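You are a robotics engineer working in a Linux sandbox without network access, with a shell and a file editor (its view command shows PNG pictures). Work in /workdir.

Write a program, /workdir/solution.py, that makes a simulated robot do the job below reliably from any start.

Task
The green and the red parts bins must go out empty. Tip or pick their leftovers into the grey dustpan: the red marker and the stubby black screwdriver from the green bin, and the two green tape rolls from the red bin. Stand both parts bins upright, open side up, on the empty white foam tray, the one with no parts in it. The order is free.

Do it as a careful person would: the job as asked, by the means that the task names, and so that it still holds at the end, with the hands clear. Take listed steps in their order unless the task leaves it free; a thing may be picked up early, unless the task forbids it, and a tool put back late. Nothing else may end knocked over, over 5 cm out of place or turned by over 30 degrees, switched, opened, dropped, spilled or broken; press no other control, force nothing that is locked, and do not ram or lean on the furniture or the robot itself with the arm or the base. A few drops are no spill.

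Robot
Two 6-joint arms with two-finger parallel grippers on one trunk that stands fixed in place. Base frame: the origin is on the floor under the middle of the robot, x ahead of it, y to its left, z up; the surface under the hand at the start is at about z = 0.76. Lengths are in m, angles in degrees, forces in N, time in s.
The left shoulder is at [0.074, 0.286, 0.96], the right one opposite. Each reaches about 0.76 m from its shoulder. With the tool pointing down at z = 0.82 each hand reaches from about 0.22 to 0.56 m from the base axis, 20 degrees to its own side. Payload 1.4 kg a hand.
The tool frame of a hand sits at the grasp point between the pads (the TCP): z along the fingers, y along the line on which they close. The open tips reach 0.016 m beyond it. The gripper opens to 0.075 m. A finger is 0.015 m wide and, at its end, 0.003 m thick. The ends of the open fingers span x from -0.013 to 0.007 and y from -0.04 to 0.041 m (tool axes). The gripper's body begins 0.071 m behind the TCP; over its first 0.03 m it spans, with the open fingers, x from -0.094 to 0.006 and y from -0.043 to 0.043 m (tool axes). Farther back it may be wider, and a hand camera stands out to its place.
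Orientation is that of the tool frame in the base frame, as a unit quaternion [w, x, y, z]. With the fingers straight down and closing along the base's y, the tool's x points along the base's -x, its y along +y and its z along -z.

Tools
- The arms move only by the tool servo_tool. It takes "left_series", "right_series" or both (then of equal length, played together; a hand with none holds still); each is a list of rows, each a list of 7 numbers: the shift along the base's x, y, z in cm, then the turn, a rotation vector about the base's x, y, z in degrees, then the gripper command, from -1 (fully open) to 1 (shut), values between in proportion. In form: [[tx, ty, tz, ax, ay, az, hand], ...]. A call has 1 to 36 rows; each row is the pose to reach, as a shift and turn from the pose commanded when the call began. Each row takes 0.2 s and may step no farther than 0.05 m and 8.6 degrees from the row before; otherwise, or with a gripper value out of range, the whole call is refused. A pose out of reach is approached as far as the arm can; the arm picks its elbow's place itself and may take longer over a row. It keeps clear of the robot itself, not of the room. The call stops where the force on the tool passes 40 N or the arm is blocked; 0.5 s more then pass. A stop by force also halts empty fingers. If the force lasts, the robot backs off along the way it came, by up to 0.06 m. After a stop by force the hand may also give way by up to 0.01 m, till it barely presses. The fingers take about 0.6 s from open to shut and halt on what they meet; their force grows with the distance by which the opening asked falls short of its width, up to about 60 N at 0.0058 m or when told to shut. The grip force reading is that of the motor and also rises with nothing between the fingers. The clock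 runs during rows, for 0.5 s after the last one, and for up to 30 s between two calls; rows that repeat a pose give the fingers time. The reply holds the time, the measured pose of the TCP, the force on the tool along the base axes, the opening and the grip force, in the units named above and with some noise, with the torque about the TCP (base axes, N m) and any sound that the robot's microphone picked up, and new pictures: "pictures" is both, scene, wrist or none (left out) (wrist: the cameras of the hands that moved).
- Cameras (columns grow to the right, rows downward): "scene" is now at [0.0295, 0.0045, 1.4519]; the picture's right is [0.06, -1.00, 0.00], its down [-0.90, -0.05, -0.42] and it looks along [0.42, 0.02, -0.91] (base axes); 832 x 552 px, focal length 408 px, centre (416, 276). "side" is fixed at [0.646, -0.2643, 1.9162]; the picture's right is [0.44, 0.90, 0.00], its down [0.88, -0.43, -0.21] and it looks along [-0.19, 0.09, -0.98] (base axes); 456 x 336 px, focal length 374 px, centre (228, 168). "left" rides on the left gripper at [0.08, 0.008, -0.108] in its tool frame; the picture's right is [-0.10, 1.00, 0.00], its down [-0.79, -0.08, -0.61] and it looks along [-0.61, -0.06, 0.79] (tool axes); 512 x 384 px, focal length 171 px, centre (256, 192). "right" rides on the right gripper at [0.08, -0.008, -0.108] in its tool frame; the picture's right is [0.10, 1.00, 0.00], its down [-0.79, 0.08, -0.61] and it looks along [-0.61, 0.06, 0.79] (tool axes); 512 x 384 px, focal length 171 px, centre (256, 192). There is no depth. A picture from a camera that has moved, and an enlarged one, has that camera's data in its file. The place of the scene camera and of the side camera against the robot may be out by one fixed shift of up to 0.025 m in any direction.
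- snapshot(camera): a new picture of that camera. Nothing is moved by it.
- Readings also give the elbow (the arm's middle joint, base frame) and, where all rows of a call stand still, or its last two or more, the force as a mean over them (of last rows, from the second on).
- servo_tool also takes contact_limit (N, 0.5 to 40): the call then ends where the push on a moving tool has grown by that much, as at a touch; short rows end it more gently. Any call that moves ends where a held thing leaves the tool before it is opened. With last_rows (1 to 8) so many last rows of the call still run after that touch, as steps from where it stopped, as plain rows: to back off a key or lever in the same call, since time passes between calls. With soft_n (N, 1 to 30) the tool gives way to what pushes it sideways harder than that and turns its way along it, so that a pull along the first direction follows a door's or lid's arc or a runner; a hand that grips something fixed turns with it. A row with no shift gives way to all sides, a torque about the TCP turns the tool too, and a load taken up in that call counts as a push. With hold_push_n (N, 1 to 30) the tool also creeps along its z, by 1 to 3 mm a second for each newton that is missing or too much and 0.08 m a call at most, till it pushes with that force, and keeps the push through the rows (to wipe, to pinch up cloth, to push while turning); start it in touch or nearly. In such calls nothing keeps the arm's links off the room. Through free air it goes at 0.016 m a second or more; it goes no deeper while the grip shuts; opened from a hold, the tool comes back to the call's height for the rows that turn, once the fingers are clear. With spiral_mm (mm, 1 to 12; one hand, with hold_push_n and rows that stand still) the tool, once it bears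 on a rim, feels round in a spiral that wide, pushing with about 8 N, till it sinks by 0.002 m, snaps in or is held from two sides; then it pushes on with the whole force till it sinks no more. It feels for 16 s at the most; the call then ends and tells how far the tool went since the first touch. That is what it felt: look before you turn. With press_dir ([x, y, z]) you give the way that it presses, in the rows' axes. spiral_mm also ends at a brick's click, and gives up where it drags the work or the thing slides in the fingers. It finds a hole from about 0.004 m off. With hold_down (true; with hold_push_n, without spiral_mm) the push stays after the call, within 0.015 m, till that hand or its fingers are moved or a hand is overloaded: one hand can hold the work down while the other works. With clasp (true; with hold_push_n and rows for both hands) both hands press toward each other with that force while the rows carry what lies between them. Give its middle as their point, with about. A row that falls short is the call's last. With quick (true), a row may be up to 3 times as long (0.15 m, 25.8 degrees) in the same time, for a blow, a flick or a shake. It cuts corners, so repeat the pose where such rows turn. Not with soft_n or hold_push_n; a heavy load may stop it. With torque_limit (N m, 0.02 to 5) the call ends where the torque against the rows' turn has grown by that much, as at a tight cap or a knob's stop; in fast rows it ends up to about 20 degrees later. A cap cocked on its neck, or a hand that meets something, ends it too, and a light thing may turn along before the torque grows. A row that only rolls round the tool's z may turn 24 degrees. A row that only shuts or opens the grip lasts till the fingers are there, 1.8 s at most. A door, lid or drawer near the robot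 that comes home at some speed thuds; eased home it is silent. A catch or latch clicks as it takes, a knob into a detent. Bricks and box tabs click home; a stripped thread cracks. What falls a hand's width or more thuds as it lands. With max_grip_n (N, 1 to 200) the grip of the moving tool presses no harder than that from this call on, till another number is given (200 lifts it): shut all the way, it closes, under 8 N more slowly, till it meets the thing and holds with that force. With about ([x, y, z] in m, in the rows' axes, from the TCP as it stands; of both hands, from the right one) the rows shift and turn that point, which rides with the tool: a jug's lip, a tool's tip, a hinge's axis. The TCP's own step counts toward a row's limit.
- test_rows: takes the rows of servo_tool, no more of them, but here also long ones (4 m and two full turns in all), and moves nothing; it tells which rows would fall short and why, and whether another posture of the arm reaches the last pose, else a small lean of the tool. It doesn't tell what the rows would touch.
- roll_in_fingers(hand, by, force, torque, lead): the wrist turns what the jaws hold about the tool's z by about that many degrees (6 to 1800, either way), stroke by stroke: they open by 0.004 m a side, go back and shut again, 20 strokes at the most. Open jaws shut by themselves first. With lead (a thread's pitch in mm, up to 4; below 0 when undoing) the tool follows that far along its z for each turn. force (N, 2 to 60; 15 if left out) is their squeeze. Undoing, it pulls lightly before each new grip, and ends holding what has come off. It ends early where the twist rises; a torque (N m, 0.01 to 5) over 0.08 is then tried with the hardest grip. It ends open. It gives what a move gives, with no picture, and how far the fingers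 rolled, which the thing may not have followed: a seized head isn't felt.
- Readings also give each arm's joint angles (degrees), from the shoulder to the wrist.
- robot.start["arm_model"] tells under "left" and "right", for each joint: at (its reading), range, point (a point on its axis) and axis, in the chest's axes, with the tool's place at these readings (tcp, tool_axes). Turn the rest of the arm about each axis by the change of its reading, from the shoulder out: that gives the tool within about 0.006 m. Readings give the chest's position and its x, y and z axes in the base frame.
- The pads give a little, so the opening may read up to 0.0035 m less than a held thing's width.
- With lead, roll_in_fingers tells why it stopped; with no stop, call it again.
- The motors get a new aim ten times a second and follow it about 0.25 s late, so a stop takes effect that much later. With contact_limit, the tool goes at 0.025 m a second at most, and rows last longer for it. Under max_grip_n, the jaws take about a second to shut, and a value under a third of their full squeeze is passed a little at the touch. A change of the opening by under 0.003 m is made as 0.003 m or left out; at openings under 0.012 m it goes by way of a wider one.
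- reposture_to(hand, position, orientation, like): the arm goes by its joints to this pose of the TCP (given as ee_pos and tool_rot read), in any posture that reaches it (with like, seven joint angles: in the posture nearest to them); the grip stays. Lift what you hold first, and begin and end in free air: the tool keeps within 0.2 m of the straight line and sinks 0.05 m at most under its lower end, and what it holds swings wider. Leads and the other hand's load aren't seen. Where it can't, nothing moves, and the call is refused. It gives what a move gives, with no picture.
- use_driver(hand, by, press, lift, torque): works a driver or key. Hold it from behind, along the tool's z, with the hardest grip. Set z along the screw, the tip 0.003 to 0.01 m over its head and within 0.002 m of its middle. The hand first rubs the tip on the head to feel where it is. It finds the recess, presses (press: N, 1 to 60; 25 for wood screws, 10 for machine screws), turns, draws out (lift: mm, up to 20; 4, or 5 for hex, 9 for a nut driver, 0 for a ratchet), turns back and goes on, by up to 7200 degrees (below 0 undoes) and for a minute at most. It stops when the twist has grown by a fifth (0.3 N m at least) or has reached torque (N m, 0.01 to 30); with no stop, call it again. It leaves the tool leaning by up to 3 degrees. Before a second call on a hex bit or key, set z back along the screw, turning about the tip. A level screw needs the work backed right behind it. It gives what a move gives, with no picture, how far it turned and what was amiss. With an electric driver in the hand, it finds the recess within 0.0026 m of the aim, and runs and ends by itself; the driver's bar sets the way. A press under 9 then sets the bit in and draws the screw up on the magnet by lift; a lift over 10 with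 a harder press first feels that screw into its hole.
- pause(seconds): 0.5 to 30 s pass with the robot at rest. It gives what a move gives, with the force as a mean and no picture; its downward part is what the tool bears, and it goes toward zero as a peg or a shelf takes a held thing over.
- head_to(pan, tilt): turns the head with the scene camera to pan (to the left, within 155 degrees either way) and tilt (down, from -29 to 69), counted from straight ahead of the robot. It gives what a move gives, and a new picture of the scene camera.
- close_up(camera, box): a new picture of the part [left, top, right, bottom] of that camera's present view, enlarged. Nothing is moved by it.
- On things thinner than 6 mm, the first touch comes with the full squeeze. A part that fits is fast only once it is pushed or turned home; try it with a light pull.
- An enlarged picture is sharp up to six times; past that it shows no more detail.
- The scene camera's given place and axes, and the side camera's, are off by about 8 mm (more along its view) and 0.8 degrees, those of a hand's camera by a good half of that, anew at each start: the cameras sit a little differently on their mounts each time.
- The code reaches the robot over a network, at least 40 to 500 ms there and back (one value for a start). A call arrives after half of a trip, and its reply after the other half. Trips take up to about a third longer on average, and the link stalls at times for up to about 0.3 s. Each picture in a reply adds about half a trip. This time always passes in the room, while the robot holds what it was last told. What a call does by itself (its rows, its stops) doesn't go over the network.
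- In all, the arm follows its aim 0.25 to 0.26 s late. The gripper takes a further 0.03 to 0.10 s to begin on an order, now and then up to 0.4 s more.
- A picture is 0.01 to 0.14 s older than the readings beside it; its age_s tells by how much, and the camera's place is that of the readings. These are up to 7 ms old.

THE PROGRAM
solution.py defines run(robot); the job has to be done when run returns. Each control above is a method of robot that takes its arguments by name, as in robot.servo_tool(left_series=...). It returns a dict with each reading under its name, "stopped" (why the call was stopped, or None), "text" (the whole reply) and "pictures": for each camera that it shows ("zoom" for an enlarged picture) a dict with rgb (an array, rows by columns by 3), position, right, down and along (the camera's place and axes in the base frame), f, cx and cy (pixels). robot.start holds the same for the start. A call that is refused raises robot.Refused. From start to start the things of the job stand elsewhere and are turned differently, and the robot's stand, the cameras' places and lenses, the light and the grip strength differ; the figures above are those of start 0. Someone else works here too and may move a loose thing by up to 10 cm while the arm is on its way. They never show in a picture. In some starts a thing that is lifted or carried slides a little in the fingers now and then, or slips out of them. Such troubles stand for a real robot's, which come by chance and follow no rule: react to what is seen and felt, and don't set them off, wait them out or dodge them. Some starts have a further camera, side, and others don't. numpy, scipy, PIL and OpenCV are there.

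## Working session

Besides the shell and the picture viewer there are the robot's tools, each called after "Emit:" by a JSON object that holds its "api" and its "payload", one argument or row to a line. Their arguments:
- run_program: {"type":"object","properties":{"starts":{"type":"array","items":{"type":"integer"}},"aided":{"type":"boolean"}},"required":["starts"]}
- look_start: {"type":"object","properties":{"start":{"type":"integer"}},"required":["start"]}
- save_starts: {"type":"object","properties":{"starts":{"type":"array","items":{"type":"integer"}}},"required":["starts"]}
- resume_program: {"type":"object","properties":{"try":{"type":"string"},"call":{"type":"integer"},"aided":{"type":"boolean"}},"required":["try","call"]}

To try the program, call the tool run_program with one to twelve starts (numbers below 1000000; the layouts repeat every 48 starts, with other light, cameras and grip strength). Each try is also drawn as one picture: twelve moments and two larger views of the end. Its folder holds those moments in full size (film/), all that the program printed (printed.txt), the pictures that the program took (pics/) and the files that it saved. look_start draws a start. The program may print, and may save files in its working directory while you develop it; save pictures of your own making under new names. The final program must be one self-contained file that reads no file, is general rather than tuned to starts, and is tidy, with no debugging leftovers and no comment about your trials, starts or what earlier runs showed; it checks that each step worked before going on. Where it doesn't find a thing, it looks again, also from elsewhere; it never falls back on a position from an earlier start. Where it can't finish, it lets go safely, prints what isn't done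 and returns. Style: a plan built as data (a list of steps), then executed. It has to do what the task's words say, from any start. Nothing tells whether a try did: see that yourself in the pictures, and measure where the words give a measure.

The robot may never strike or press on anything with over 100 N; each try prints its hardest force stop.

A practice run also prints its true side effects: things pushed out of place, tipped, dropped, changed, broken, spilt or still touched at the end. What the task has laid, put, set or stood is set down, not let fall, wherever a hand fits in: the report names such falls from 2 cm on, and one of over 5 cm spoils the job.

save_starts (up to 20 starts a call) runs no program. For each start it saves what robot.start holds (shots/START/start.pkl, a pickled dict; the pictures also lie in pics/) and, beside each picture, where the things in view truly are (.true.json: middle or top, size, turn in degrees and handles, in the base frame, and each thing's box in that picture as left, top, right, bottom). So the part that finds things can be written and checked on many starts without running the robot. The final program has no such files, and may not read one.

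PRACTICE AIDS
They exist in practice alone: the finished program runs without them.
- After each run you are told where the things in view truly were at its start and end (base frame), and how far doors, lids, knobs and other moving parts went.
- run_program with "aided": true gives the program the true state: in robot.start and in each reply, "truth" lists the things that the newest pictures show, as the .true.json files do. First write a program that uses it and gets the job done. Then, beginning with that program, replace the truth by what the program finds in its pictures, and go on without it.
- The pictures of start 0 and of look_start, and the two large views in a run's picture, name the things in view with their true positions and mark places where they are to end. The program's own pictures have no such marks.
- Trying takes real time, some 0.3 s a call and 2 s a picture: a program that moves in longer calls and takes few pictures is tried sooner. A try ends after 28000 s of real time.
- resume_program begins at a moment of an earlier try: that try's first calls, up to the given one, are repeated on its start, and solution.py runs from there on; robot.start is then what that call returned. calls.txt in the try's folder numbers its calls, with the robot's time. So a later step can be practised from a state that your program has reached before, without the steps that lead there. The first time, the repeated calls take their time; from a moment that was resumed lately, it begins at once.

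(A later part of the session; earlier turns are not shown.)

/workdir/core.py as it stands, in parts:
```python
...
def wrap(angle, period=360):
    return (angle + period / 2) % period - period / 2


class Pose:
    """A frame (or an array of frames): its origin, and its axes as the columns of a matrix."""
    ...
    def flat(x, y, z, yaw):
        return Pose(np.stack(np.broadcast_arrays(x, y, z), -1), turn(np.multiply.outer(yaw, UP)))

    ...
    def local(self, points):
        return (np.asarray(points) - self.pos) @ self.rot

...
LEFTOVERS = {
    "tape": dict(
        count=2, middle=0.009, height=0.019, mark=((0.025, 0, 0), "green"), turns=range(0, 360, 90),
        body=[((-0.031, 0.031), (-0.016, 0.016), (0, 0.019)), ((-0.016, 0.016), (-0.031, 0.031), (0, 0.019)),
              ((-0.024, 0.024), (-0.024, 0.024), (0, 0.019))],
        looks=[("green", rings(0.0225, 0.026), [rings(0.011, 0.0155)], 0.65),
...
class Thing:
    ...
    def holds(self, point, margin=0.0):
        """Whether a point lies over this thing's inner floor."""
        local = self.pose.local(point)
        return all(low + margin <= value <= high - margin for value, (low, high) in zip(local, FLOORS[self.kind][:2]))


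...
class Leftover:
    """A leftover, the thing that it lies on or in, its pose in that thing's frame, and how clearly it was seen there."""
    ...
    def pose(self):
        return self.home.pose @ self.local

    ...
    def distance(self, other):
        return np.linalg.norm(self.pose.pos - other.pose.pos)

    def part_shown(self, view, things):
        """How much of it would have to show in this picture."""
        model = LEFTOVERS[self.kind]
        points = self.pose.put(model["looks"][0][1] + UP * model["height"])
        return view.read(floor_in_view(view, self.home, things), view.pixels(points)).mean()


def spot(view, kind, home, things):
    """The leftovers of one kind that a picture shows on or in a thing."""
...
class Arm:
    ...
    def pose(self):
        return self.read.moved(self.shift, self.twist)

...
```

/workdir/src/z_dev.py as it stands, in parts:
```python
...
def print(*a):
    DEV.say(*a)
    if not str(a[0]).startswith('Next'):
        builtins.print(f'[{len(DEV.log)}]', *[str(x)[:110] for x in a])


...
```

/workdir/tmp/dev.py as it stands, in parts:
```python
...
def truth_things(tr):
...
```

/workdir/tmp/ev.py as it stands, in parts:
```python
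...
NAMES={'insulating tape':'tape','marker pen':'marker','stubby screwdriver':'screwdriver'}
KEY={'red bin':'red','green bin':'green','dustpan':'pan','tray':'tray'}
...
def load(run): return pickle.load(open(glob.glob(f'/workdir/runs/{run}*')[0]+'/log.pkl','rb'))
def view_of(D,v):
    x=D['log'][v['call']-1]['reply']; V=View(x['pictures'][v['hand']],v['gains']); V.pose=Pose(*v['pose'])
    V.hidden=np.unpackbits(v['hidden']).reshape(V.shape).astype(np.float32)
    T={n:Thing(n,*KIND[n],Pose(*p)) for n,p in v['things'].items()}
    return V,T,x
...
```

Emit:
{"api": "run_program", "payload": {
  "starts": [2,3,4,7,9,10],
  "aided": true
}}

```text
start 2: the program ran to its end; ended at 383 s after 195 calls; force stops 0; side effects: none; picture: runs/011_start2/film.png
truly, at the start (base frame, m): stubby screwdriver middle [0.431, -0.112, 0.78], turned -84.0 degrees; dustpan middle [0.482, 0.312, 0.792], turned 0.0 degrees; marker pen middle [0.516, -0.103, 0.773], turned 6.0 degrees; insulating tape middle [0.46, 0.07, 0.773], turned -90.0 degrees; insulating tape middle [0.56, 0.07, 0.773], turned -90.0 degrees; green parts bin middle [0.496, -0.105, 0.822], turned -84.0 degrees; side base tray top [0.56, -0.42, 0.78], turned -90.0 degrees; red reject bin middle [0.51, 0.07, 0.822], turned -90.0 degrees; side base tray middle [0.56, -0.42, 0.774], turned -90.0 degrees
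truly, at the end (base frame, m): stubby screwdriver middle [0.533, 0.24, 0.78], turned -2.0 degrees; dustpan middle [0.483, 0.312, 0.792], turned 0.0 degrees; marker pen middle [0.534, 0.295, 0.773], turned 15.0 degrees; insulating tape middle [0.503, 0.362, 0.773], turned -83.0 degrees; insulating tape middle [0.571, 0.366, 0.774], turned -89.0 degrees; green parts bin middle [0.56, -0.331, 0.842], turned -90.0 degrees; side base tray top [0.56, -0.42, 0.779], turned -90.0 degrees; red reject bin middle [0.522, -0.503, 0.842], turned -91.0 degrees; side base tray middle [0.56, -0.42, 0.774], turned -90.0 degrees
truly, parts that move: tester's power switch turns from -12 (shut) to 12 (open) degrees: -12 at the start, -12 to -12 on the way, -12 at the end; green test button slides from 0 (shut) to 3 (open) mm: -0 at the start, -0 to -0 on the way, -0 at the end; bench scale tare button slides from 0 (shut) to 2 (open) mm: -0 at the start, -0 to -0 on the way, -0 at the end; screwdriver trigger turns from 0 (shut) to 5 (open) degrees: -0 at the start, -0 to -0 on the way, -0 at the end; screwdriver bit turns from 0 (shut) to 360 (open) degrees: -0 at the start, -0 to -0 on the way, -0 at the end
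[195] All done.
[195] END pics 48 cpu 26

start 3: the program ran to its end; ended at 387 s after 191 calls; force stops 0; side effects: none; picture: runs/011_start3/film.png
truly, at the start (base frame, m): stubby screwdriver middle [0.445, -0.12, 0.78], turned -90.0 degrees; dustpan middle [0.482, 0.312, 0.792], turned 0.0 degrees; marker pen middle [0.53, -0.12, 0.773], turned 0.0 degrees; insulating tape middle [0.542, 0.096, 0.773], turned 89.0 degrees; insulating tape middle [0.442, 0.097, 0.773], turned 89.0 degrees; green parts bin middle [0.51, -0.12, 0.822], turned -90.0 degrees; side base tray top [0.56, -0.42, 0.78], turned -90.0 degrees; red reject bin middle [0.492, 0.097, 0.822], turned 89.0 degrees; side base tray middle [0.56, -0.42, 0.774], turned -90.0 degrees
truly, at the end (base frame, m): stubby screwdriver middle [0.524, 0.233, 0.78], turned 14.0 degrees; dustpan middle [0.483, 0.312, 0.792], turned 0.0 degrees; marker pen middle [0.542, 0.284, 0.773], turned 0.0 degrees; insulating tape middle [0.502, 0.357, 0.773], turned 90.0 degrees; insulating tape middle [0.577, 0.339, 0.774], turned -158.0 degrees; green parts bin middle [0.56, -0.336, 0.842], turned -90.0 degrees; side base tray top [0.56, -0.42, 0.779], turned -90.0 degrees; red reject bin middle [0.526, -0.503, 0.842], turned 90.0 degrees; side base tray middle [0.56, -0.42, 0.774], turned -90.0 degrees
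truly, parts that move: tester's power switch turns from -12 (shut) to 12 (open) degrees: -12 at the start, -12 to -12 on the way, -12 at the end; green test button slides from 0 (shut) to 3 (open) mm: -0 at the start, -0 to -0 on the way, -0 at the end; bench scale tare button slides from 0 (shut) to 2 (open) mm: -0 at the start, -0 to -0 on the way, -0 at the end; screwdriver bit turns from 0 (shut) to 360 (open) degrees: -0 at the start, -0 to -0 on the way, -0 at the end; screwdriver trigger turns from 0 (shut) to 5 (open) degrees: -0 at the start, -0 to -0 on the way, -0 at the end
[154] Trouble: the left arm stopped: stopped in row 4 (left hand): the held thing left the tool; the commanded pose is now th
[191] All done.
[191] END pics 50 cpu 31

start 4: the program ran to its end; ended at 489 s after 219 calls; force stops 1, the hardest at 40 N; side effects: none; picture: runs/011_start4/film.png
truly, at the start (base frame, m): stubby screwdriver middle [0.395, -0.12, 0.78], turned -90.0 degrees; dustpan middle [0.432, 0.312, 0.792], turned 0.0 degrees; marker pen middle [0.48, -0.12, 0.773], turned 0.0 degrees; insulating tape middle [0.559, 0.077, 0.773], turned 91.0 degrees; insulating tape middle [0.459, 0.076, 0.773], turned 91.0 degrees; green parts bin middle [0.46, -0.12, 0.822], turned -90.0 degrees; side base tray top [0.51, -0.42, 0.78], turned -90.0 degrees; red reject bin middle [0.509, 0.077, 0.822], turned 91.0 degrees; side base tray middle [0.51, -0.42, 0.774], turned -90.0 degrees
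truly, at the end (base frame, m): stubby screwdriver middle [0.466, 0.271, 0.778], turned 7.0 degrees; dustpan middle [0.432, 0.314, 0.792], turned 0.0 degrees; marker pen middle [0.489, 0.282, 0.773], turned -37.0 degrees; insulating tape middle [0.464, 0.362, 0.773], turned 101.0 degrees; insulating tape middle [0.521, 0.315, 0.774], turned 84.0 degrees; green parts bin middle [0.492, -0.323, 0.842], turned -91.0 degrees; side base tray top [0.51, -0.42, 0.779], turned -90.0 degrees; red reject bin middle [0.474, -0.503, 0.842], turned 91.0 degrees; side base tray middle [0.51, -0.42, 0.774], turned -90.0 degrees; tester's power switch middle [0.68, 0.6, 0.81], turned to -12.0 degrees (shut -12.0, open 12.0); green test button middle [0.68, 0.64, 0.812], slid to -0.0 (shut 0.0, open 0.003)
truly, parts that move: tester's power switch turns from -12 (shut) to 12 (open) degrees: -12 at the start, -12 to -12 on the way, -12 at the end; green test button slides from 0 (shut) to 3 (open) mm: -0 at the start, -0 to -0 on the way, -0 at the end; screwdriver bit turns from 0 (shut) to 360 (open) degrees: -0 at the start, -0 to -0 on the way, -0 at the end; screwdriver trigger turns from 0 (shut) to 5 (open) degrees: -0 at the start, -0 to -0 on the way, -0 at the end
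[159] Trouble: the screwdriver is not where it was
[169] Trouble: the screwdriver is not where it was
[187] Trouble: the left arm stopped: stopped in row 22 (left hand): the held thing left the tool; the commanded pose is now t
[219] All done.
[219] END pics 60 cpu 45

start 7: the program ran to its end; ended at 501 s after 219 calls; force stops 0; side effects: none; picture: runs/011_start7/film.png
truly, at the start (base frame, m): stubby screwdriver middle [0.398, -0.113, 0.78], turned -95.0 degrees; dustpan middle [0.432, 0.312, 0.792], turned 0.0 degrees; marker pen middle [0.483, -0.12, 0.773], turned -5.0 degrees; insulating tape middle [0.41, 0.07, 0.773], turned -90.0 degrees; insulating tape middle [0.51, 0.07, 0.773], turned -90.0 degrees; green parts bin middle [0.463, -0.118, 0.822], turned -95.0 degrees; side base tray top [0.51, -0.42, 0.78], turned -90.0 degrees; red reject bin middle [0.46, 0.07, 0.822], turned -90.0 degrees; side base tray middle [0.51, -0.42, 0.774], turned -90.0 degrees
truly, at the end (base frame, m): stubby screwdriver middle [0.482, 0.241, 0.78], turned -1.0 degrees; dustpan middle [0.433, 0.312, 0.792], turned 0.0 degrees; marker pen middle [0.49, 0.294, 0.772], turned -1.0 degrees; insulating tape middle [0.449, 0.36, 0.773], turned 10.0 degrees; insulating tape middle [0.521, 0.365, 0.774], turned -83.0 degrees; green parts bin middle [0.508, -0.334, 0.842], turned -90.0 degrees; side base tray top [0.51, -0.42, 0.779], turned -90.0 degrees; red reject bin middle [0.476, -0.504, 0.842], turned -90.0 degrees; side base tray middle [0.51, -0.42, 0.774], turned -90.0 degrees; tester's power switch middle [0.68, 0.6, 0.81], turned to -12.0 degrees (shut -12.0, open 12.0)
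truly, parts that move: tester's power switch turns from -12 (shut) to 12 (open) degrees: -12 at the start, -12 to -12 on the way, -12 at the end; green test button slides from 0 (shut) to 3 (open) mm: -0 at the start, -0 to -0 on the way, -0 at the end; bench scale tare button slides from 0 (shut) to 2 (open) mm: -0 at the start, -0 to -0 on the way, -0 at the end; screwdriver bit turns from 0 (shut) to 360 (open) degrees: -0 at the start, -0 to -0 on the way, -0 at the end; screwdriver trigger turns from 0 (shut) to 5 (open) degrees: -0 at the start, -0 to -0 on the way, -0 at the end
[19] Trouble: the left arm stopped: stopped in row 5 (left hand): the held thing left the tool; the commanded pose is now th
[35] Trouble: the left arm stopped: stopped in row 1 (left hand): the held thing left the tool; the commanded pose is now th
[219] All done.
[219] END pics 57 cpu 32

start 9: the program ran to its end; ended at 375 s after 176 calls; force stops 0; side effects: none; picture: runs/011_start9/film.png
truly, at the start (base frame, m): stubby screwdriver middle [0.495, -0.18, 0.78], turned 85.0 degrees; dustpan middle [0.382, 0.262, 0.792], turned 0.0 degrees; marker pen middle [0.41, -0.172, 0.773], turned 175.0 degrees; insulating tape middle [0.478, 0.025, 0.773], turned 82.0 degrees; insulating tape middle [0.378, 0.039, 0.773], turned 82.0 degrees; green parts bin middle [0.43, -0.174, 0.822], turned 85.0 degrees; side base tray top [0.46, -0.47, 0.78], turned -90.0 degrees; red reject bin middle [0.428, 0.032, 0.822], turned 82.0 degrees; side base tray middle [0.46, -0.47, 0.774], turned -90.0 degrees
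truly, at the end (base frame, m): stubby screwdriver middle [0.428, 0.179, 0.78], turned -22.0 degrees; dustpan middle [0.382, 0.262, 0.792], turned 0.0 degrees; marker pen middle [0.43, 0.249, 0.773], turned -180.0 degrees; insulating tape middle [0.4, 0.31, 0.773], turned 90.0 degrees; insulating tape middle [0.475, 0.316, 0.774], turned 89.0 degrees; green parts bin middle [0.452, -0.38, 0.842], turned 90.0 degrees; side base tray top [0.46, -0.47, 0.779], turned -90.0 degrees; red reject bin middle [0.416, -0.56, 0.842], turned 91.0 degrees; side base tray middle [0.46, -0.47, 0.774], turned -90.0 degrees; tester's power switch middle [0.63, 0.55, 0.81], turned to -12.0 degrees (shut -12.0, open 12.0); green test button middle [0.63, 0.59, 0.812], slid to -0.0 (shut 0.0, open 0.003); power supply plug middle [0.68, 0.402, 0.805], turned -90.0 degrees; speaker tester middle [0.65, 0.61, 0.79], turned -90.0 degrees
truly, parts that move: tester's power switch turns from -12 (shut) to 12 (open) degrees: -12 at the start, -12 to -12 on the way, -12 at the end; green test button slides from 0 (shut) to 3 (open) mm: -0 at the start, -0 to -0 on the way, -0 at the end; bench scale tare button slides from 0 (shut) to 2 (open) mm: -0 at the start, -0 to -0 on the way, -0 at the end; screwdriver bit turns from 0 (shut) to 360 (open) degrees: -0 at the start, -0 to -0 on the way, -0 at the end; screwdriver trigger turns from 0 (shut) to 5 (open) degrees: -0 at the start, -0 to -0 on the way, -0 at the end
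[176] All done.
[176] END pics 48 cpu 29

start 10: the program ran to its end; ended at 547 s after 242 calls; force stops 0; side effects: none; picture: runs/011_start10/film.png
truly, at the start (base frame, m): stubby screwdriver middle [0.483, -0.157, 0.78], turned -90.0 degrees; dustpan middle [0.482, 0.262, 0.792], turned 0.0 degrees; marker pen middle [0.568, -0.157, 0.773], turned 0.0 degrees; insulating tape middle [0.46, 0.02, 0.773], turned -90.0 degrees; insulating tape middle [0.56, 0.02, 0.773], turned -90.0 degrees; green parts bin middle [0.548, -0.157, 0.822], turned -90.0 degrees; side base tray top [0.56, -0.47, 0.78], turned -90.0 degrees; red reject bin middle [0.51, 0.02, 0.822], turned -90.0 degrees
truly, at the end (base frame, m): stubby screwdriver middle [0.531, 0.192, 0.78], turned -7.0 degrees; dustpan middle [0.483, 0.262, 0.792], turned 0.0 degrees; marker pen middle [0.536, 0.248, 0.773], turned 15.0 degrees; insulating tape middle [0.502, 0.315, 0.773], turned -90.0 degrees; insulating tape middle [0.578, 0.335, 0.774], turned -45.0 degrees; green parts bin middle [0.565, -0.389, 0.842], turned -90.0 degrees; side base tray top [0.56, -0.47, 0.779], turned -90.0 degrees; red reject bin middle [0.526, -0.554, 0.842], turned -90.0 degrees; side base tray middle [0.56, -0.47, 0.774], turned -90.0 degrees
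truly, parts that move: tester's power switch turns from -12 (shut) to 12 (open) degrees: -12 at the start, -12 to -12 on the way, -12 at the end; green test button slides from 0 (shut) to 3 (open) mm: -0 at the start, -0 to -0 on the way, -0 at the end; bench scale tare button slides from 0 (shut) to 2 (open) mm: -0 at the start, -0 to -0 on the way, -0 at the end; screwdriver bit turns from 0 (shut) to 360 (open) degrees: -0 at the start, -0 to -0 on the way, -0 at the end; screwdriver trigger turns from 0 (shut) to 5 (open) degrees: -0 at the start, -0 to -0 on the way, -0 at the end
[168] Trouble: the screwdriver is not where it was
[186] Trouble: the screwdriver is not where it was
[242] All done.
[242] END pics 65 cpu 54
```

```bash
cd /workdir; awk '/marker into/{f=1} f' runs/011_start4/dev.txt | cut -c1-220; cat runs/011_start4/printed.txt | tail -20
```

```text
Next: the marker into the dustpan
   carry green bin 0.1 right [0.    0.073 0.105] 0.03 [0.11 0.01 0.  ] -172.80838332806215
  [107] look tra 0.98/57 red 0.97/38 gre 0.98/116 dus 0.98/58 d [0.3 8.5 5.3] [0.6 1.2 0.3]
   settle [-0.0005 -0.0014 -0.0005] 0.3
  [112] look tra 0.98/53 red 1.00/38 gre 0.91/102 dus 1.00/50 d [-0.1  0.7  0.6] [0.1 0.  0. ]
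   settle [-0.0002 -0.0006  0.0001] 0.3
   lower None [0.0009 0.0007 0.0025] [0.2, -0.7, 1.9]
   width 0.0029
  [116] watch tra 0.93/15 gre 0.85/125 d [ 4.8 -9.4  0. ] [0.  0.  0.7]
   settle [-0.0017  0.0063 -0.0019] 1.1
  [121] watch red 1.00/13 gre 0.84/111 dus 0.00/4 d [ 0.8 -2.2  0. ] [-0.  -0.  -0.3]
   lower None [-0.001   0.0037  0.0001] [-5.0, -4.0, 5.4]
  [126] survey tra 1.00/91 red 0.81/97 gre 0.99/81 dus 0.93/134 | tra 0.521,-0.427,-0 red 0.488,-0.511,-1 gre 0.440,0.014,-174 dus 0.439,0.303,0 edge 0.332
  [127]   dus/ta 0.034,0.048,0 s0.93 | dus/ta 0.090,0.001,0 s0.90 | gre/ma -0.021,-0.001,180 s0.97 | gre/sc 0.065,0.003,84 s0.86 |
Next: the marker into the dustpan
  [129] look tra 0.99/74 red 1.00/14 gre 0.95/97 dus 0.99/115 d [-2.3 -8.9  3.1] [-3.2  0.7  0.1]
  [129]   gre/ma -0.024,-0.001,179 s0.93 | gre/sc 0.062,0.001,86 s0.75 |
   pick marker 0.1 0.046 0
   settle [0.0007 0.0001 0.    ] 0.3
   lower None [-0.0001 -0.0005  0.0005] [-0.4, 0.1, 2.0]
  [134] look gre 0.83/60 d [ 0.  -0.1  0.6] [-0.1 -0.7 -0. ]
   close [-0.0006] 0.9
   settle [-0.0001 -0.      0.0011] 0.7
   lower None [-0.0009  0.0004  0.0019] [-2.8, 0.9, 2.5]
   width 0.016
   drop marker 3.0 [ 0.055 -0.05   0.003] 0.0
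  [139] look tra 1.00/4 gre 1.00/76 dus 0.93/95 d [ 0.1 11.3  2.4] [ 1.8 -0.6 -0.2]
  [141] look gre 0.99/89 dus 0.92/130 d [0.5 0.7 0.5] [ 0.1 -0.2  0.3]
   settle [-0.      0.0001  0.    ] 0.2
   lower None [ 0.0015 -0.0007  0.0006] [-3.6, 0.6, 3.7]
  [147] survey tra 1.00/91 red 0.84/97 gre 0.96/81 dus 0.93/134 | tra 0.520,-0.427,-0 red 0.488,-0.511,-1 gre 0.440,0.014,-173 dus 0.439,0.303,0 edge 0.332
  [148]   dus/ta 0.034,0.048,0 s0.93 | dus/ta 0.091,0.001,0 s0.90 | dus/ma 0.055,-0.049,-1 s0.77 | gre/sc 0.068,0.003,84 s0.79 |
Next: the screwdriver into the dustpan
  [151] look tra 0.38/8 red 1.00/1 gre 0.94/144 d [ 1.5 -6.4 -5.1] [1.5 2.7 0.3]
  [151]   gre/sc 0.071,0.008,96 s0.59 |
   pick screwdriver 2.4 0.05 0
   settle [ 0.001  -0.0002  0.0012] 0.4
  [156] look tra 0.67/18 red 1.00/1 gre 0.95/150 d [-0.4 -0.6  0.7] [-0.5  0.1  0.1]
  [156]   gre/sc 0.070,0.007,99 s0.58 |
   pick screwdriver 3.3 0.06 0
   settle [ 0.0008 -0.0002 -0.0001] 0.4
  [159] look tra 0.71/14 red 0.00/1 gre 0.92/130 d [ 1.   1.  -2.1] [ 0.7 -0.2  0.1]
  [159]   old:gre/sc 0.070,0.007,99 s0.58 |
Trouble: the screwdriver is not where it was
  [162] survey tra 1.00/91 red 0.77/97 gre 0.96/81 dus 0.93/134 | tra 0.520,-0.427,-0 red 0.488,-0.512,-0 gre 0.440,0.014,-173 dus 0.439,0.303,0 edge 0.332
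  [163]   dus/ta 0.034,0.048,0 s0.93 | dus/ta 0.090,0.002,0 s0.91 | dus/ma 0.055,-0.049,-1 s0.77 | gre/sc 0.062,0.007,103 s0.71 |
Next: the screwdriver into the dustpan
  [166] look tra 0.57/14 gre 0.97/143 d [-1.9 -1.5  1.2] [-0.6 -0.2 -0.5]
  [166]   gre/sc 0.071,0.007,94 s0.64 |
   pick screwdriver 2.1 0.05 0
   settle [-0.0006  0.0006 -0.0001] 0.1
  [169] look tra 0.74/19 gre 0.98/142 d [0.7 0.5 0.7] [-0.  -0.   0.3]
  [169]   old:gre/sc 0.071,0.007,94 s0.64 |
Trouble: the screwdriver is not where it was
  [171] survey tra 1.00/91 red 0.77/97 gre 0.96/81 dus 0.93/134 | tra 0.520,-0.427,-0 red 0.488,-0.512,-0 gre 0.440,0.014,-173 dus 0.439,0.303,0 edge 0.332
  [172]   dus/ta 0.034,0.048,0 s0.93 | dus/ta 0.091,0.001,0 s0.90 | dus/ma 0.055,-0.049,-1 s0.77 | gre/sc 0.062,0.006,103 s0.72 |
Next: the screwdriver into the dustpan
  [175] look tra 0.54/13 gre 0.98/136 d [-0.5  0.  -1.1] [-0.1  0.  -0.2]
  [175]   gre/sc 0.072,0.005,90 s0.60 |
   pick screwdriver 2.0 0.05 0
   settle [ 0.0022 -0.0018  0.0025] 0.5
   lower None [-0.0001  0.0004  0.002 ] [-2.0, 1.0, 2.4]
  [181] look gre 0.95/138 d [0.8 1.9 2.3] [-0.1  0.1  0.3]
   close [] 0.0
   settle [-0.0003  0.0008 -0.0005] 0.1
   lower None [-0.0004  0.0002  0.0056] [0.5, -0.1, 4.4]
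   lower None [-0.0002  0.0001  0.0055] [1.1, 0.2, 5.7]
   width 0.0352
   drop screwdriver 34.7 [ 0.06  -0.08   0.003] 0.0
  [187] !! [] stopped in row 22 (left hand): the held thing left the tool; the commanded pose is now the measured one
Trouble: the left arm stopped: stopped in row 22 (left hand): the held thing left the tool; the commanded pose is now the measured one
   search green bin 0.85
  [190] survey tra 1.00/91 red 0.77/97 gre 0.95/85 dus 0.85/125 | tra 0.521,-0.427,-0 red 0.488,-0.512,-1 gre 0.431,0.056,168 dus 0.439,0.304,0 edge 0.332
  [191]   dus/ta 0.034,0.047,0 s0.93 | dus/ta 0.091,0.001,0 s0.91 | dus/ma 0.059,-0.030,-38 s0.88 | dus/sc 0.015,-0.065,-35 s0.51 |
Next: the green bin onto the tray
   carry green bin 0.9 right [0.    0.073 0.105] 0.03 [-0.014  0.094  0.02 ] 180.0
  [194] look tra 0.99/76 red 1.00/29 gre 0.96/98 dus 0.79/24 d [ 6.4 -8.6 -0.1] [-1.  -0.4  0.6]
   settle [ 0.0009 -0.0009 -0.0004] 0.5
  [196] look tra 0.96/71 red 1.00/27 gre 0.93/134 dus 0.95/22 d [ 1.3  0.4 -0.9] [-0.4 -0.2 -0.2]
   settle [-0.0001  0.0002 -0.001 ] 0.4
   lower None [-0.0015 -0.0001  0.0023] [0.9, 1.5, 1.3]
   width 0.0029
  [203] watch tra 0.00/8 red 0.88/84 gre 0.88/99 dus 0.85/55 d [-4.4 -3.7 -3.8] [-0.6 -1.6 -0.9]
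  [205] watch tra 1.00/61 red 0.93/14 gre 0.97/203 d [  7.7  12.3 -10.2] [1.7 3.  2.1]
   settle [-0.0009  0.0009 -0.0001] 0.2
  [210] watch tra 0.93/135 red 1.00/13 gre 0.88/206 d [-1.  -0.9 -0.5] [ 0.3 -0.5 -0.1]
   settle [0.0007 0.0001 0.0005] 0.2
   lower None [ 0.001  -0.0027 -0.006 ] [-1.6, 0.2, -1.3]
  [218] survey tra 1.00/74 red 0.82/74 gre 0.89/87 dus 0.92/133 | tra 0.520,-0.427,-0 red 0.485,-0.507,0 gre 0.504,-0.329,179 dus 0.439,0.303,0 edge 0.332
  [219]   dus/ta 0.034,0.048,0 s0.93 | dus/ta 0.091,0.001,0 s0.91 | dus/ma 0.059,-0.029,-38 s0.86 | old:dus/sc 0.015,-0.065,-35 s0.51 |
All done.
[159] Trouble: the screwdriver is not where it was
[169] Trouble: the screwdriver is not where it was
[187] Trouble: the left arm stopped: stopped in row 22 (left hand): the held thing left the tool; the commanded pose is now t
[219] All done.
[219] END pics 60 cpu 45
```

View /workdir/runs/011_start4/film.png

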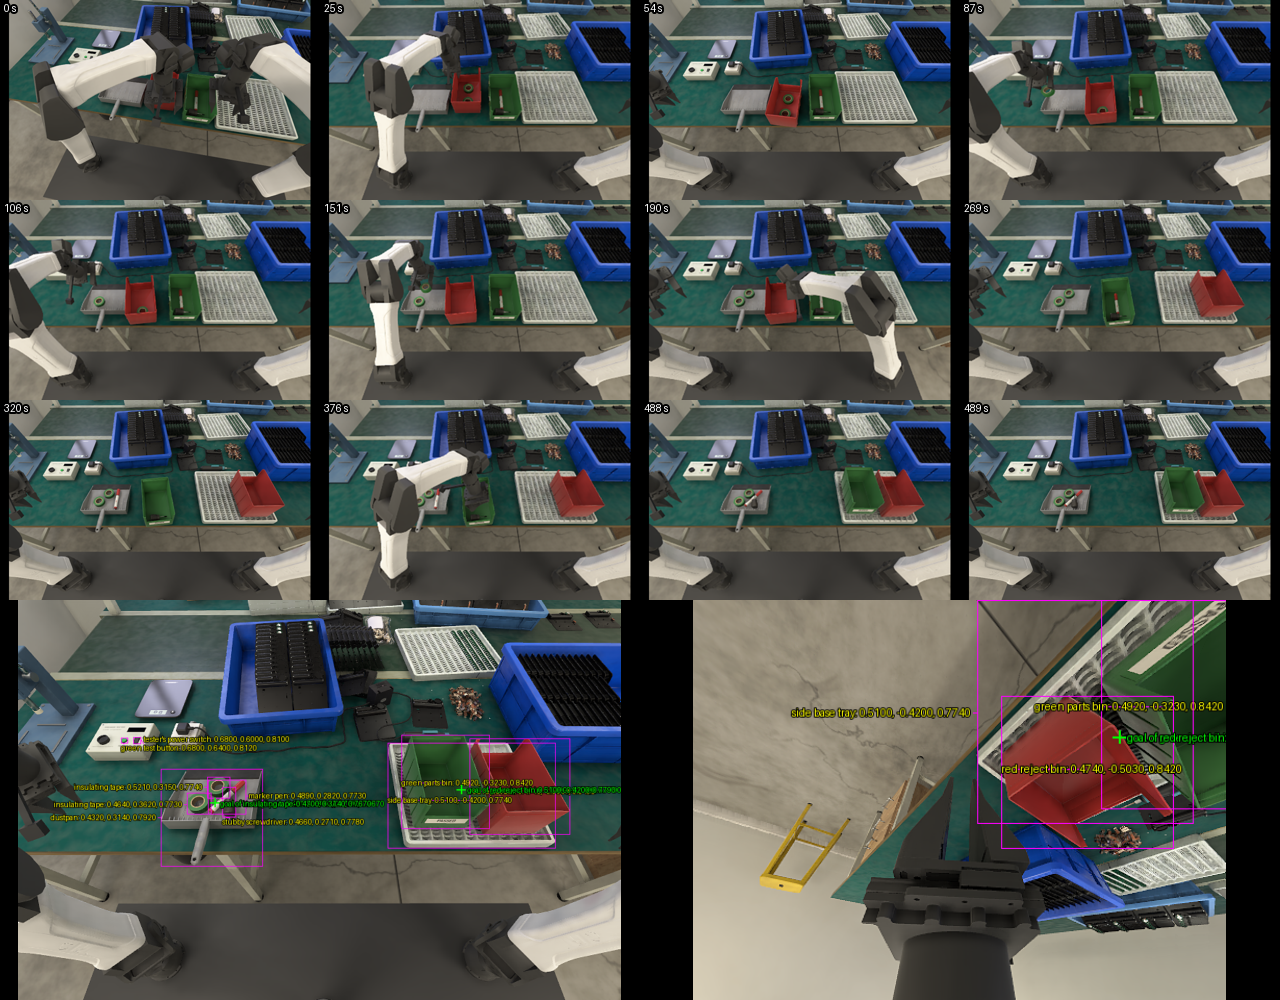

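```bash
cd /workdir/tmp; cat q.py; python3 q.py 011_start4 182 183 184 185 186 187 188 189; python3 cl.py 011_start4:156 011_start4:159 011_start4:169 011_start4:175 011_start4:181 011_start4:191; cat cl.py
```

```text
from ev import *
D=load(sys.argv[1])
for k in map(int,sys.argv[2:]):
    c=D['log'][k-1]; r=c['reply']
    print(k,c['name'],{a:(b if 'series' not in a else (len(b),np.round(b[-1],1))) for a,b in c['kw'].items()})
    print('   ',r['stopped'],'t',r['t'],r['left_ee_pos'],r['left_width'],r['left_grasp_force'],r['left_contact_force'], '|', r['right_width'],r['right_grasp_force'])
    print('   ',[l for l in r['text'].split('\n') if not l.startswith(('left_','right_','t:','chest','head'))][:6])
182 servo_tool {'left_series': (3, array([ 0.3, -0.6, -0.1, -0.1, -0.8, -0.8, -0.3]))}
    None t 413.4 [0.3629, 0.042, 0.8244] 0.05 0.1 [-4.5, 3.3, -0.5] | 0.0158 0.0
    ["left joints allow a turn about the tool's z of: [70.0, -170.0]", 'stops so far: 1, the hardest at 40 N']
183 servo_tool {'left_series': (9, array([-0.4,  0.3, -4.6,  0.8,  0.6,  0.4, -0.3])), 'contact_limit': 20}
    None t 416.0 [0.3628, 0.0414, 0.7865] 0.0498 0.0 [0.5, -0.1, 4.4] | 0.0158 0.1
    ["left joints allow a turn about the tool's z of: [70.0, -170.0]", 'stops so far: 1, the hardest at 40 N']
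184 servo_tool {'left_series': (2, array([ 0. , -0. , -0.6,  0.1,  0. ,  0.1, -0.3])), 'contact_limit': 20}
    None t 417.2 [0.363, 0.0413, 0.7864] 0.0498 0.2 [1.1, 0.2, 5.7] | 0.0158 0.1
    ["left joints allow a turn about the tool's z of: [70.0, -170.0]", 'stops so far: 1, the hardest at 40 N']
185 servo_tool {'left_series': (7, array([0., 0., 0., 0., 0., 0., 1.])), 'max_grip_n': 25}
    None t 420.1 [0.3667, 0.0403, 0.7848] 0.0352 20.6 [-1.9, 0.9, 6.2] | 0.0158 0.1
    ["left joints allow a turn about the tool's z of: [70.0, -170.0]", 'stops so far: 1, the hardest at 40 N']
186 servo_tool {'left_series': (13, array([ 0.3, -0.3, 14.4, -0.8, -1. , -0. ,  1. ]))}
    None t 423.4 [0.3651, 0.0424, 0.9042] 0.0334 25.3 [5.6, -3.2, -1.8] | 0.0158 0.0
    ["left joints allow a turn about the tool's z of: [70.0, -170.0]", 'stops so far: 1, the hardest at 40 N']
187 servo_tool {'left_series': (22, array([10.5, 19.7,  0.9,  3.3, -2.8, 83.3,  1. ]))}
    stopped in row 22 (left hand): the held thing left the tool; the commanded pose is now the measured one t 429.1 [0.4672, 0.2333, 0.9243] 0.0167 0.1 [1.8, -1.4, 0.3] | 0.0158 0.0
    ["left joints allow a turn about the tool's z of: [120.0, -120.0]", 'stops so far: 1, the hardest at 40 N', 'stopped in row 22 (left hand): the held thing left the tool; the commanded pose is now the measured one']
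188 servo_tool {'left_series': (3, array([0. , 0. , 0. , 0. , 0. , 0. , 0.2])), 'max_grip_n': 200}
    None t 430.6 [0.467, 0.2328, 0.9242] 0.0308 0.0 [-0.4, 0.2, -0.6] | 0.0158 0.0
    ["left joints allow a turn about the tool's z of: [120.0, -120.0]", 'stops so far: 1, the hardest at 40 N']
189 servo_tool {'left_series': (22, array([-15.4,  24.7,   8.8,   8.9,  -1.1,  39.4,   0.2]))}
    None t 435.7 [0.3116, 0.4775, 1.012] 0.0308 0.1 [-0.8, -1.7, -1.8] | 0.0158 0.1
    ["left joints allow a turn about the tool's z of: [120.0, -120.0]", 'stops so far: 1, the hardest at 40 N']
from ev import *
import re
ims=[]
for a in sys.argv[1:]:
    run,what=a.split(':'); D=load(run); L=open(glob.glob(f'/workdir/runs/{run}')[0]+'/dev.txt').read().split('\n')
    if what.isdigit(): call=int(what)
    else:
        k=[i for i,l in enumerate(L) if l.startswith('   pick '+what)][-1]; k=[i for i in range(k,len(L)) if L[i].startswith('   close')][0]; call=int(re.search(r'\[(\d+)\]',L[k-1]).group(1))
    v=[v for v in D['views'] if v['call']==call][0]; V,T,x=view_of(D,v); im=draw(V,list(T.values()))
    if v['hand'] in('zoom','scene'): im=cv2.resize(im,(512,340)); im=np.vstack([im,np.zeros((44,512,3),'uint8')])
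    cv2.putText(im,f'{run} {call}',(5,376),0,.6,(255,255,255),2); ims.append(im)
save(grid(ims,3))
```

View /workdir/tmp/a.png

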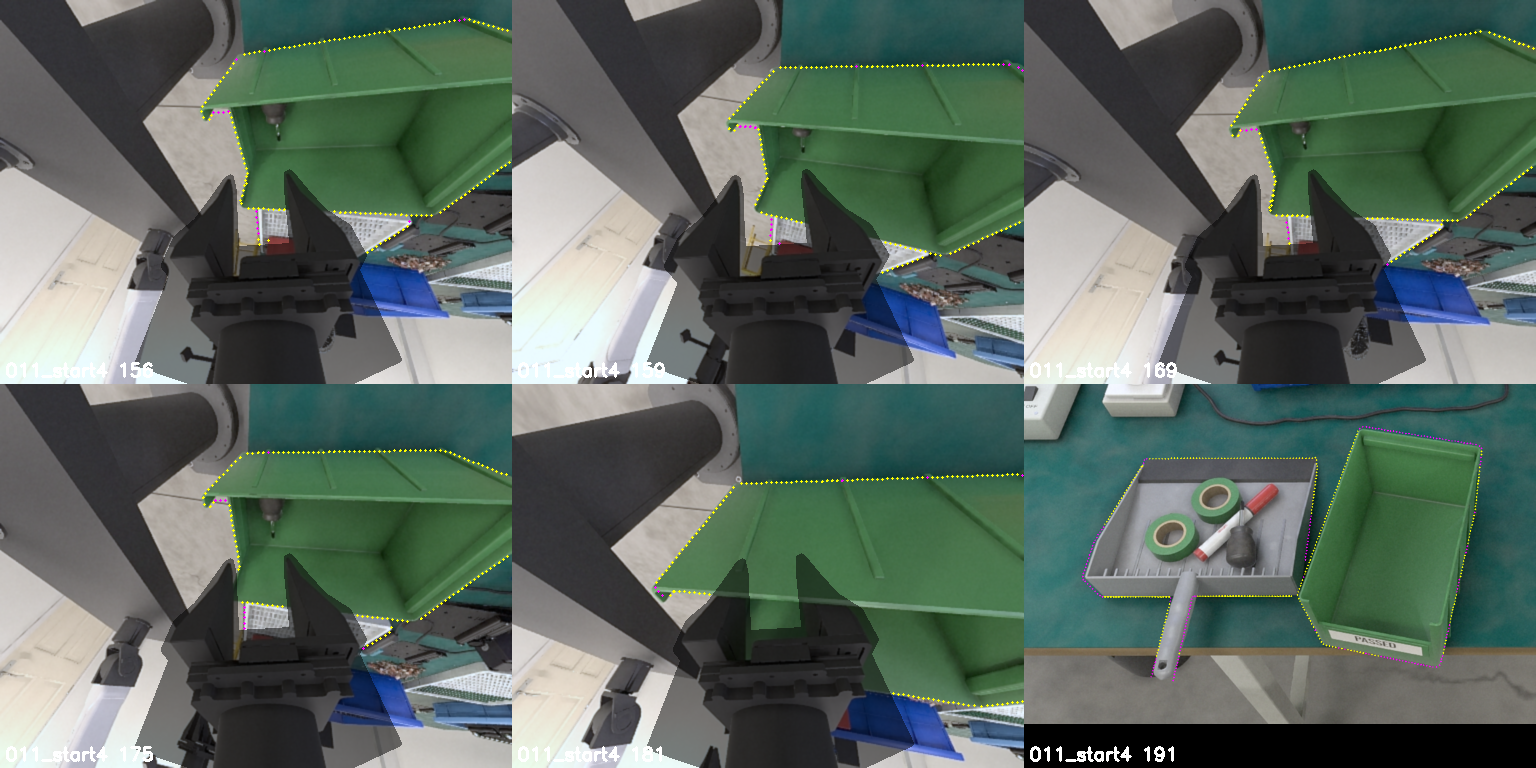

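```bash
cd /workdir/tmp; cat > er.py <<'E'
from ev import *
import core, collections
R=collections.defaultdict(list); bad=[]
for run in sum([sorted(glob.glob(f'/workdir/runs/{r}*')) for r in sys.argv[1:]],[]):
    D=pickle.load(open(run+'/log.pkl','rb')); T0={}; done=set()
    for v in D['views']:
        if v['tag']=='watch' or v['call'] in done or (v['tag']=='survey' and 'edge' in v): continue
        done.add(v['call'])
        V,T,x=view_of(D,v)
        if v['hand'] in('left','right') and x[v['hand']+'_grasp_force']>5: continue
        T0.update(truth_things(x['truth']))
        tr=[(NAMES[t['name']],np.array(t['centre']),t.get('yaw',0)) for t in x['truth'] if t['name'] in NAMES]
        for hn in ('red bin','green bin','dustpan'):
            if KEY[hn] not in T0 or (T[hn].pose.pos[1]<-.25): continue
            for kind in LEFTOVERS:
                mine=[(T0[KEY[hn]].pose.local(c),y-T0[KEY[hn]].pose.yaw) for k,c,y in tr if k==kind and T0[KEY[hn]].holds(c)]
                got=spot(V,kind,T[hn],list(T.values())); cam='hand' if v['hand'] in('left','right') else v['hand']
                for it in got:
                    d=[np.linalg.norm((c-it.local.pos)[:2]) for c,y in mine]
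                    ok=len(d) and min(d)<.018; ps=it.part_shown(V,list(T.values()))
                    if ok:
                        c,y=mine[int(np.argmin(d))]
                        e=it.local.local(c)
                        R[(cam,hn[:3],kind[:4],'true',int(min(ps,.99)*4))].append((it.score,abs(e[0]),abs(e[1]),abs(wrap(y-it.local.yaw,90)) if kind!='tape' else 0))
                    else:
                        bad.append((run.split('/')[-1],v['call'],hn,kind,round(it.score,2),it.local.pos[:2],round(it.local.yaw),round(ps,2),np.round(d,3)))
                for c,y in mine:
                    it=Leftover(kind,T[hn],Pose.flat(c[0],c[1],.004,y+(0 if kind=='marker' else 0)),1)
                    if it.part_shown(V,list(T.values()))>.8 and not any(it.distance(g)<.018 for g in got):
                        bad.append((run.split('/')[-1],v['call'],hn,kind,'miss',c[:2],[round(g.score,2) for g in got]))
for k in sorted(R):
    a=np.array(R[k]); print(*k,len(a),'score',np.percentile(a[:,0],[0,50]).round(2),'along',(1000*np.percentile(a[:,1],[50,95])).round(1),'across',(1000*np.percentile(a[:,2],[50,95])).round(1),'yaw',np.percentile(a[:,3],[50,95]).round(0))
for b in bad[:40]: print(*b)
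E
time python3 er.py 010 011
```

```text
hand dus mark true 0 1 score [0.53 0.53] along [5.2 5.2] across [12.6 12.6] yaw [1. 1.]
hand dus mark true 2 6 score [0.68 0.71] along [2.9 6.8] across [ 1.6 10. ] yaw [3. 4.]
hand dus mark true 3 9 score [0.68 0.73] along [ 5.1 10.8] across [ 5.1 15.5] yaw [ 3. 12.]
hand dus scre true 2 2 score [0.46 0.49] along [ 8.8 10.4] across [6.  8.5] yaw [4. 5.]
hand dus scre true 3 13 score [0.46 0.5 ] along [ 5.  15.3] across [ 3.9 10.1] yaw [ 7. 27.]
hand dus tape true 1 11 score [0.47 0.59] along [1.5 7.2] across [3.2 8.2] yaw [0. 0.]
hand dus tape true 2 26 score [0.53 0.62] along [1.4 3.7] across [2.1 6. ] yaw [0. 0.]
hand dus tape true 3 58 score [0.54 0.77] along [2.4 6. ] across [1.9 4.1] yaw [0. 0.]
hand gre mark true 1 3 score [0.66 0.84] along [11.  13.2] across [3.  4.9] yaw [1. 2.]
hand gre mark true 2 6 score [0.77 0.86] along [ 9.1 10.3] across [1.  2.5] yaw [1. 1.]
hand gre mark true 3 46 score [0.79 0.93] along [ 4.6 10.6] across [1.4 4.8] yaw [1. 2.]
hand gre scre true 1 11 score [0.51 0.56] along [ 6.8 12. ] across [ 1.  10.7] yaw [ 6. 20.]
hand gre scre true 2 24 score [0.48 0.62] along [ 6.1 11.1] across [1.6 8.5] yaw [ 4. 11.]
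hand gre scre true 3 57 score [0.57 0.78] along [2.4 9.7] across [1.8 9.2] yaw [ 6. 23.]
hand red tape true 1 3 score [0.57 0.67] along [3.5 6. ] across [0.3 3.5] yaw [0. 0.]
hand red tape true 2 16 score [0.75 0.86] along [2.4 4.6] across [1.  2.4] yaw [0. 0.]
hand red tape true 3 66 score [0.8  0.96] along [1.2 4.4] across [0.6 1.4] yaw [0. 0.]
zoom dus mark true 3 39 score [0.67 0.73] along [ 3.3 12.5] across [2.1 5.1] yaw [1. 3.]
zoom dus scre true 3 18 score [0.61 0.67] along [1.  4.8] across [2.8 5.6] yaw [ 2. 15.]
zoom dus tape true 3 174 score [0.85 0.9 ] along [1.8 2.9] across [0.7 2.1] yaw [0. 0.]
zoom gre mark true 1 11 score [0.65 0.81] along [10.3 11.9] across [2.3 4.8] yaw [1. 1.]
zoom gre mark true 2 2 score [0.85 0.86] along [5.8 6.3] across [1.4 2.2] yaw [1. 1.]
zoom gre mark true 3 52 score [0.89 0.98] along [1.1 7.2] across [0.7 1.7] yaw [1. 1.]
zoom gre scre true 3 86 score [0.65 0.8 ] along [4.7 8.5] across [1.5 7.2] yaw [ 7. 14.]
zoom red tape true 1 1 score [0.86 0.86] along [0.6 0.6] across [1.7 1.7] yaw [0. 0.]
zoom red tape true 2 6 score [0.89 0.91] along [0.2 0.4] across [2.7 3.9] yaw [0. 0.]
zoom red tape true 3 37 score [0.95 0.98] along [1.1 2.5] across [0.7 1.5] yaw [0. 0.]
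010_start0 30 green bin screwdriver 0.51 [ 0.048 -0.044] -179 0.42 [0.047]
010_start0 117 green bin screwdriver 0.45 [-0.042 -0.016] 20 0.49 [0.109]
010_start0 156 dustpan screwdriver 0.55 [ 0.041 -0.057] 74 1.0 [0.021]
010_start1 6 green bin screwdriver 0.6 [ 0.057 -0.028] 140 0.59 [0.029]
010_start1 25 green bin marker 0.55 [ 0.01  -0.002] -1 0.88 [0.03]
010_start1 52 green bin marker 0.56 [ 0.01  -0.002] -1 0.88 [0.03]
010_start1 77 green bin marker 0.55 [ 0.01  -0.002] 0 0.88 [0.03]
010_start1 80 green bin marker 0.56 [ 0.014 -0.003] 0 0.88 [0.034]
010_start1 84 green bin marker 0.54 [-0.002 -0.005] 179 0.3 [0.018]
010_start1 104 green bin marker 0.56 [ 0.01  -0.001] -1 0.88 [0.03]
010_start1 182 dustpan tape 0.5 [ 0.039 -0.004] 0 0.49 [0.06 0.07]
010_start5 4 red bin tape 0.97 [-0.02 -0.  ] 0 1.0 [0.07 0.03]
010_start5 4 red bin tape 0.9 [ 0.079 -0.002] 0 0.54 [0.029 0.129]
010_start5 4 red bin tape miss [0.05 0.  ] [np.float32(0.97), np.float32(0.9)]
010_start5 4 red bin tape miss [-0.05   0.001] [np.float32(0.97), np.float32(0.9)]
010_start5 6 red bin tape 0.91 [0.076 0.002] 0 0.58 [0.026 0.126]
010_start5 6 red bin tape 0.94 [-0.022  0.001] 0 1.0 [0.072 0.028]
010_start5 6 red bin tape miss [0.05 0.  ] [np.float32(0.91), np.float32(0.94)]
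010_start5 6 red bin tape miss [-0.05   0.001] [np.float32(0.91), np.float32(0.94)]
010_start5 9 red bin tape 0.88 [0.075 0.003] 0 0.5 [0.025 0.125]
010_start5 9 red bin tape 0.93 [-0.024  0.002] 0 1.0 [0.074 0.027]
010_start5 9 red bin tape miss [0.05 0.  ] [np.float32(0.88), np.float32(0.93)]
010_start5 9 red bin tape miss [-0.05   0.001] [np.float32(0.88), np.float32(0.93)]
010_start5 34 green bin screwdriver 0.59 [ 0.056 -0.029] 160 0.57 [0.03]
010_start5 80 green bin marker 0.58 [ 0.014 -0.004] 0 0.88 [0.034]
010_start5 82 green bin marker 0.57 [ 0.014 -0.003] 0 0.88 [0.034]
010_start5 153 green bin marker 0.61 [ 0.018 -0.002] -2 0.57 [0.038]
010_start5 197 dustpan tape 0.48 [ 0.043 -0.003] 0 0.47 [0.059 0.074]
010_start5 218 dustpan screwdriver 0.58 [ 0.009 -0.087] -160 1.0 [0.045]
010_start5 218 dustpan screwdriver miss [ 0.051 -0.072] [np.float32(0.58)]
010_start6 91 green bin screwdriver 0.7 [ 0.047 -0.005] 165 0.49 [0.019]
010_start6 96 green bin screwdriver 0.59 [ 0.04  -0.007] 166 0.49 [0.026]
010_start6 197 dustpan marker 0.73 [0.125 0.033] -131 0.88 [0.095]
010_start6 197 dustpan marker miss [ 0.052 -0.028] [np.float32(0.73)]
010_start6 197 dustpan screwdriver 0.67 [ 0.021 -0.095] -154 1.0 [0.044]
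010_start6 197 dustpan screwdriver miss [ 0.06  -0.075] [np.float32(0.67)]
010_start6 200 dustpan marker 0.56 [ 0.061 -0.008] 16 0.69 [0.022]
010_start6 200 dustpan marker miss [ 0.052 -0.028] [np.float32(0.56)]
010_start6 205 dustpan marker 0.53 [ 0.065 -0.008] 17 0.56 [0.024]
010_start6 205 dustpan marker miss [ 0.052 -0.028] [np.float32(0.53)]
real	1m14.558s
user	1m10.188s
sys	0m1.122s
```

```bash
cd /workdir; grep -n -B12 -A6 'Trouble' runs/011_start3/dev.txt | cut -c1-200 | head -60; echo ------; grep -n -B8 -A6 'Trouble' runs/011_start7/dev.txt | cut -c1-200 | head -70; grep -n 'stop' runs/011_start4/dev.txt | cut -c1-200
```

```text
111-   settle [-0.0002 -0.0003  0.0011] 0.3
112-   lower None [-0.0003 -0.      0.0064] [-0.4, -0.2, 1.6]
113-   lower None [ 0.0008 -0.0002  0.0014] [0.0, 0.5, 1.5]
114-  [145] look gre 0.92/143 d [-0.3  1.8  1.2] [-0.3 -0.2  0.2]
115-   close [] 0.0
116-   settle [-0.0004 -0.0006 -0.0001] 0.3
117-   lower None [ 0.0007 -0.0007  0.0046] [2.1, -1.4, 4.9]
118-   lower None [0.0013 0.     0.0043] [4.4, -2.8, 5.5]
119-   width 0.0337
120-   drop screwdriver 0.7 [ 0.06  -0.07   0.003] 0.0
121-  [153] look tra 0.94/16 gre 1.00/84 dus 0.88/197 d [-5.8 -0.9 -1.9] [-0.5 -1.  -0.7]
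122-  [154] !! ['heard: thud'] stopped in row 4 (left hand): the held thing left the tool; the commanded pose is now the measured one
123:Trouble: the left arm stopped: stopped in row 4 (left hand): the held thing left the tool; the commanded pose is now the measured one
124-  [158] survey tra 1.00/95 red 0.82/101 gre 1.00/91 dus 0.91/139 | tra 0.560,-0.422,0 red 0.529,-0.507,-1 gre 0.479,0.033,-159 dus 0.476,0.309,0 edge 0.368
125-  [159]   dus/ta 0.021,0.044,0 s0.92 | dus/ta 0.095,0.026,0 s0.87 | dus/ma 0.061,-0.025,-1 s0.73 | dus/sc 0.040,-0.082,18 s0.63 |
126-Next: the green bin onto the tray
127-   carry green bin 0.7 right [ 0.    -0.073  0.105] 0.03 [0.    0.086 0.02 ] 180.0
128-  [162] look tra 0.93/15 gre 0.97/94 dus 0.79/151 d [ 5.4 -6.6 -4.9] [-1.2  0.3  0.7]
129-   settle [-0.0008  0.0013  0.0038] 0.1
------
15-   settle [ 0.0004 -0.0001  0.0016] 0.3
16-   lower None [-0.0006 -0.0002  0.0022] [-0.3, 0.2, 2.3]
17-  [15] look red 0.97/58 d [ 0.  -0.2  1.4] [ 0.1 -0.8  0. ]
18-   close [-0.0007] 0.71
19-   settle [0.0012 0.0004 0.0003] 0.3
20-   lower None [ 0.0003 -0.      0.0006] [3.7, -2.8, 0.1]
21-   width 0.0614
22-  [19] !! [] stopped in row 5 (left hand): the held thing left the tool; the commanded pose is now the measured one
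23:Trouble: the left arm stopped: stopped in row 5 (left hand): the held thing left the tool; the commanded pose is now the measured one
24-  [23] survey tra 0.97/107 red 0.92/85 gre 0.95/104 dus 0.92/137 | tra 0.510,-0.431,0 red 0.456,0.058,-179 gre 0.458,-0.126,176 dus 0.423,0.298,1 edge 0.314
25-  [24]   red/ta 0.051,-0.001,0 s0.98 | red/ta -0.045,-0.002,0 s0.98 | gre/ma -0.022,0.001,180 s0.98 | gre/sc 0.065,0.006,84 s0.85 |
26-Next: the first tape roll into the dustpan
27-  [26] look tra 1.00/15 red 0.85/131 gre 0.89/61 dus 0.92/87 d [ 0.  -3.3 -4.4] [-0.3  0.9  0.5]
28-  [26]   red/ta 0.050,-0.001,0 s0.98 | red/ta -0.046,-0.002,0 s0.88 |
29-   pick tape 1.0 0.075 0
--
31-   lower None [ 0.0003 -0.0002  0.0036] [0.0, -0.6, 2.2]
32-  [30] look red 0.90/243 gre 1.00/50 dus 1.00/21 d [-1.3 -1.7  0. ] [-0.2 -0.2 -0.4]
33-   close [0.0003] 1.0
34-   settle [-0.0007 -0.0008 -0.0005] 0.2
35-   lower None [-0.0005  0.0006  0.0005] [-3.0, 1.8, 2.1]
36-   width 0.0614
37-   drop tape 1.1 [0.02  0.05  0.003] 180.0
38-  [35] !! [] stopped in row 1 (left hand): the held thing left the tool; the commanded pose is now the measured one
39:Trouble: the left arm stopped: stopped in row 1 (left hand): the held thing left the tool; the commanded pose is now the measured one
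40-  [38] survey tra 0.96/107 red 0.92/85 gre 0.95/104 dus 0.91/137 | tra 0.510,-0.431,0 red 0.456,0.058,-179 gre 0.458,-0.126,176 dus 0.423,0.298,1 edge 0.314
41-  [39]   red/ta 0.051,-0.009,0 s0.98 | red/ta -0.046,-0.002,0 s0.98 | gre/ma -0.022,0.001,180 s0.98 | gre/sc 0.065,0.006,84 s0.85 |
42-Next: the first tape roll into the dustpan
43-  [41] look tra 0.89/19 red 0.90/133 gre 0.90/72 dus 0.93/82 d [ 1.2  1.9 -0.1] [-0.1  0.4  0.3]
44-  [41]   red/ta 0.050,-0.009,0 s0.98 | red/ta -0.046,-0.002,0 s0.89 |
45-   pick tape 3.3 0.036 0
41:  [48] !! [] stopped in row 1 (left hand): the force on the tool passed its limit at 40 N (the readings are from after the stop); the commanded pose is now the measured one
151:  [187] !! [] stopped in row 22 (left hand): the held thing left the tool; the commanded pose is now the measured one
152:Trouble: the left arm stopped: stopped in row 22 (left hand): the held thing left the tool; the commanded pose is now the measured one
```

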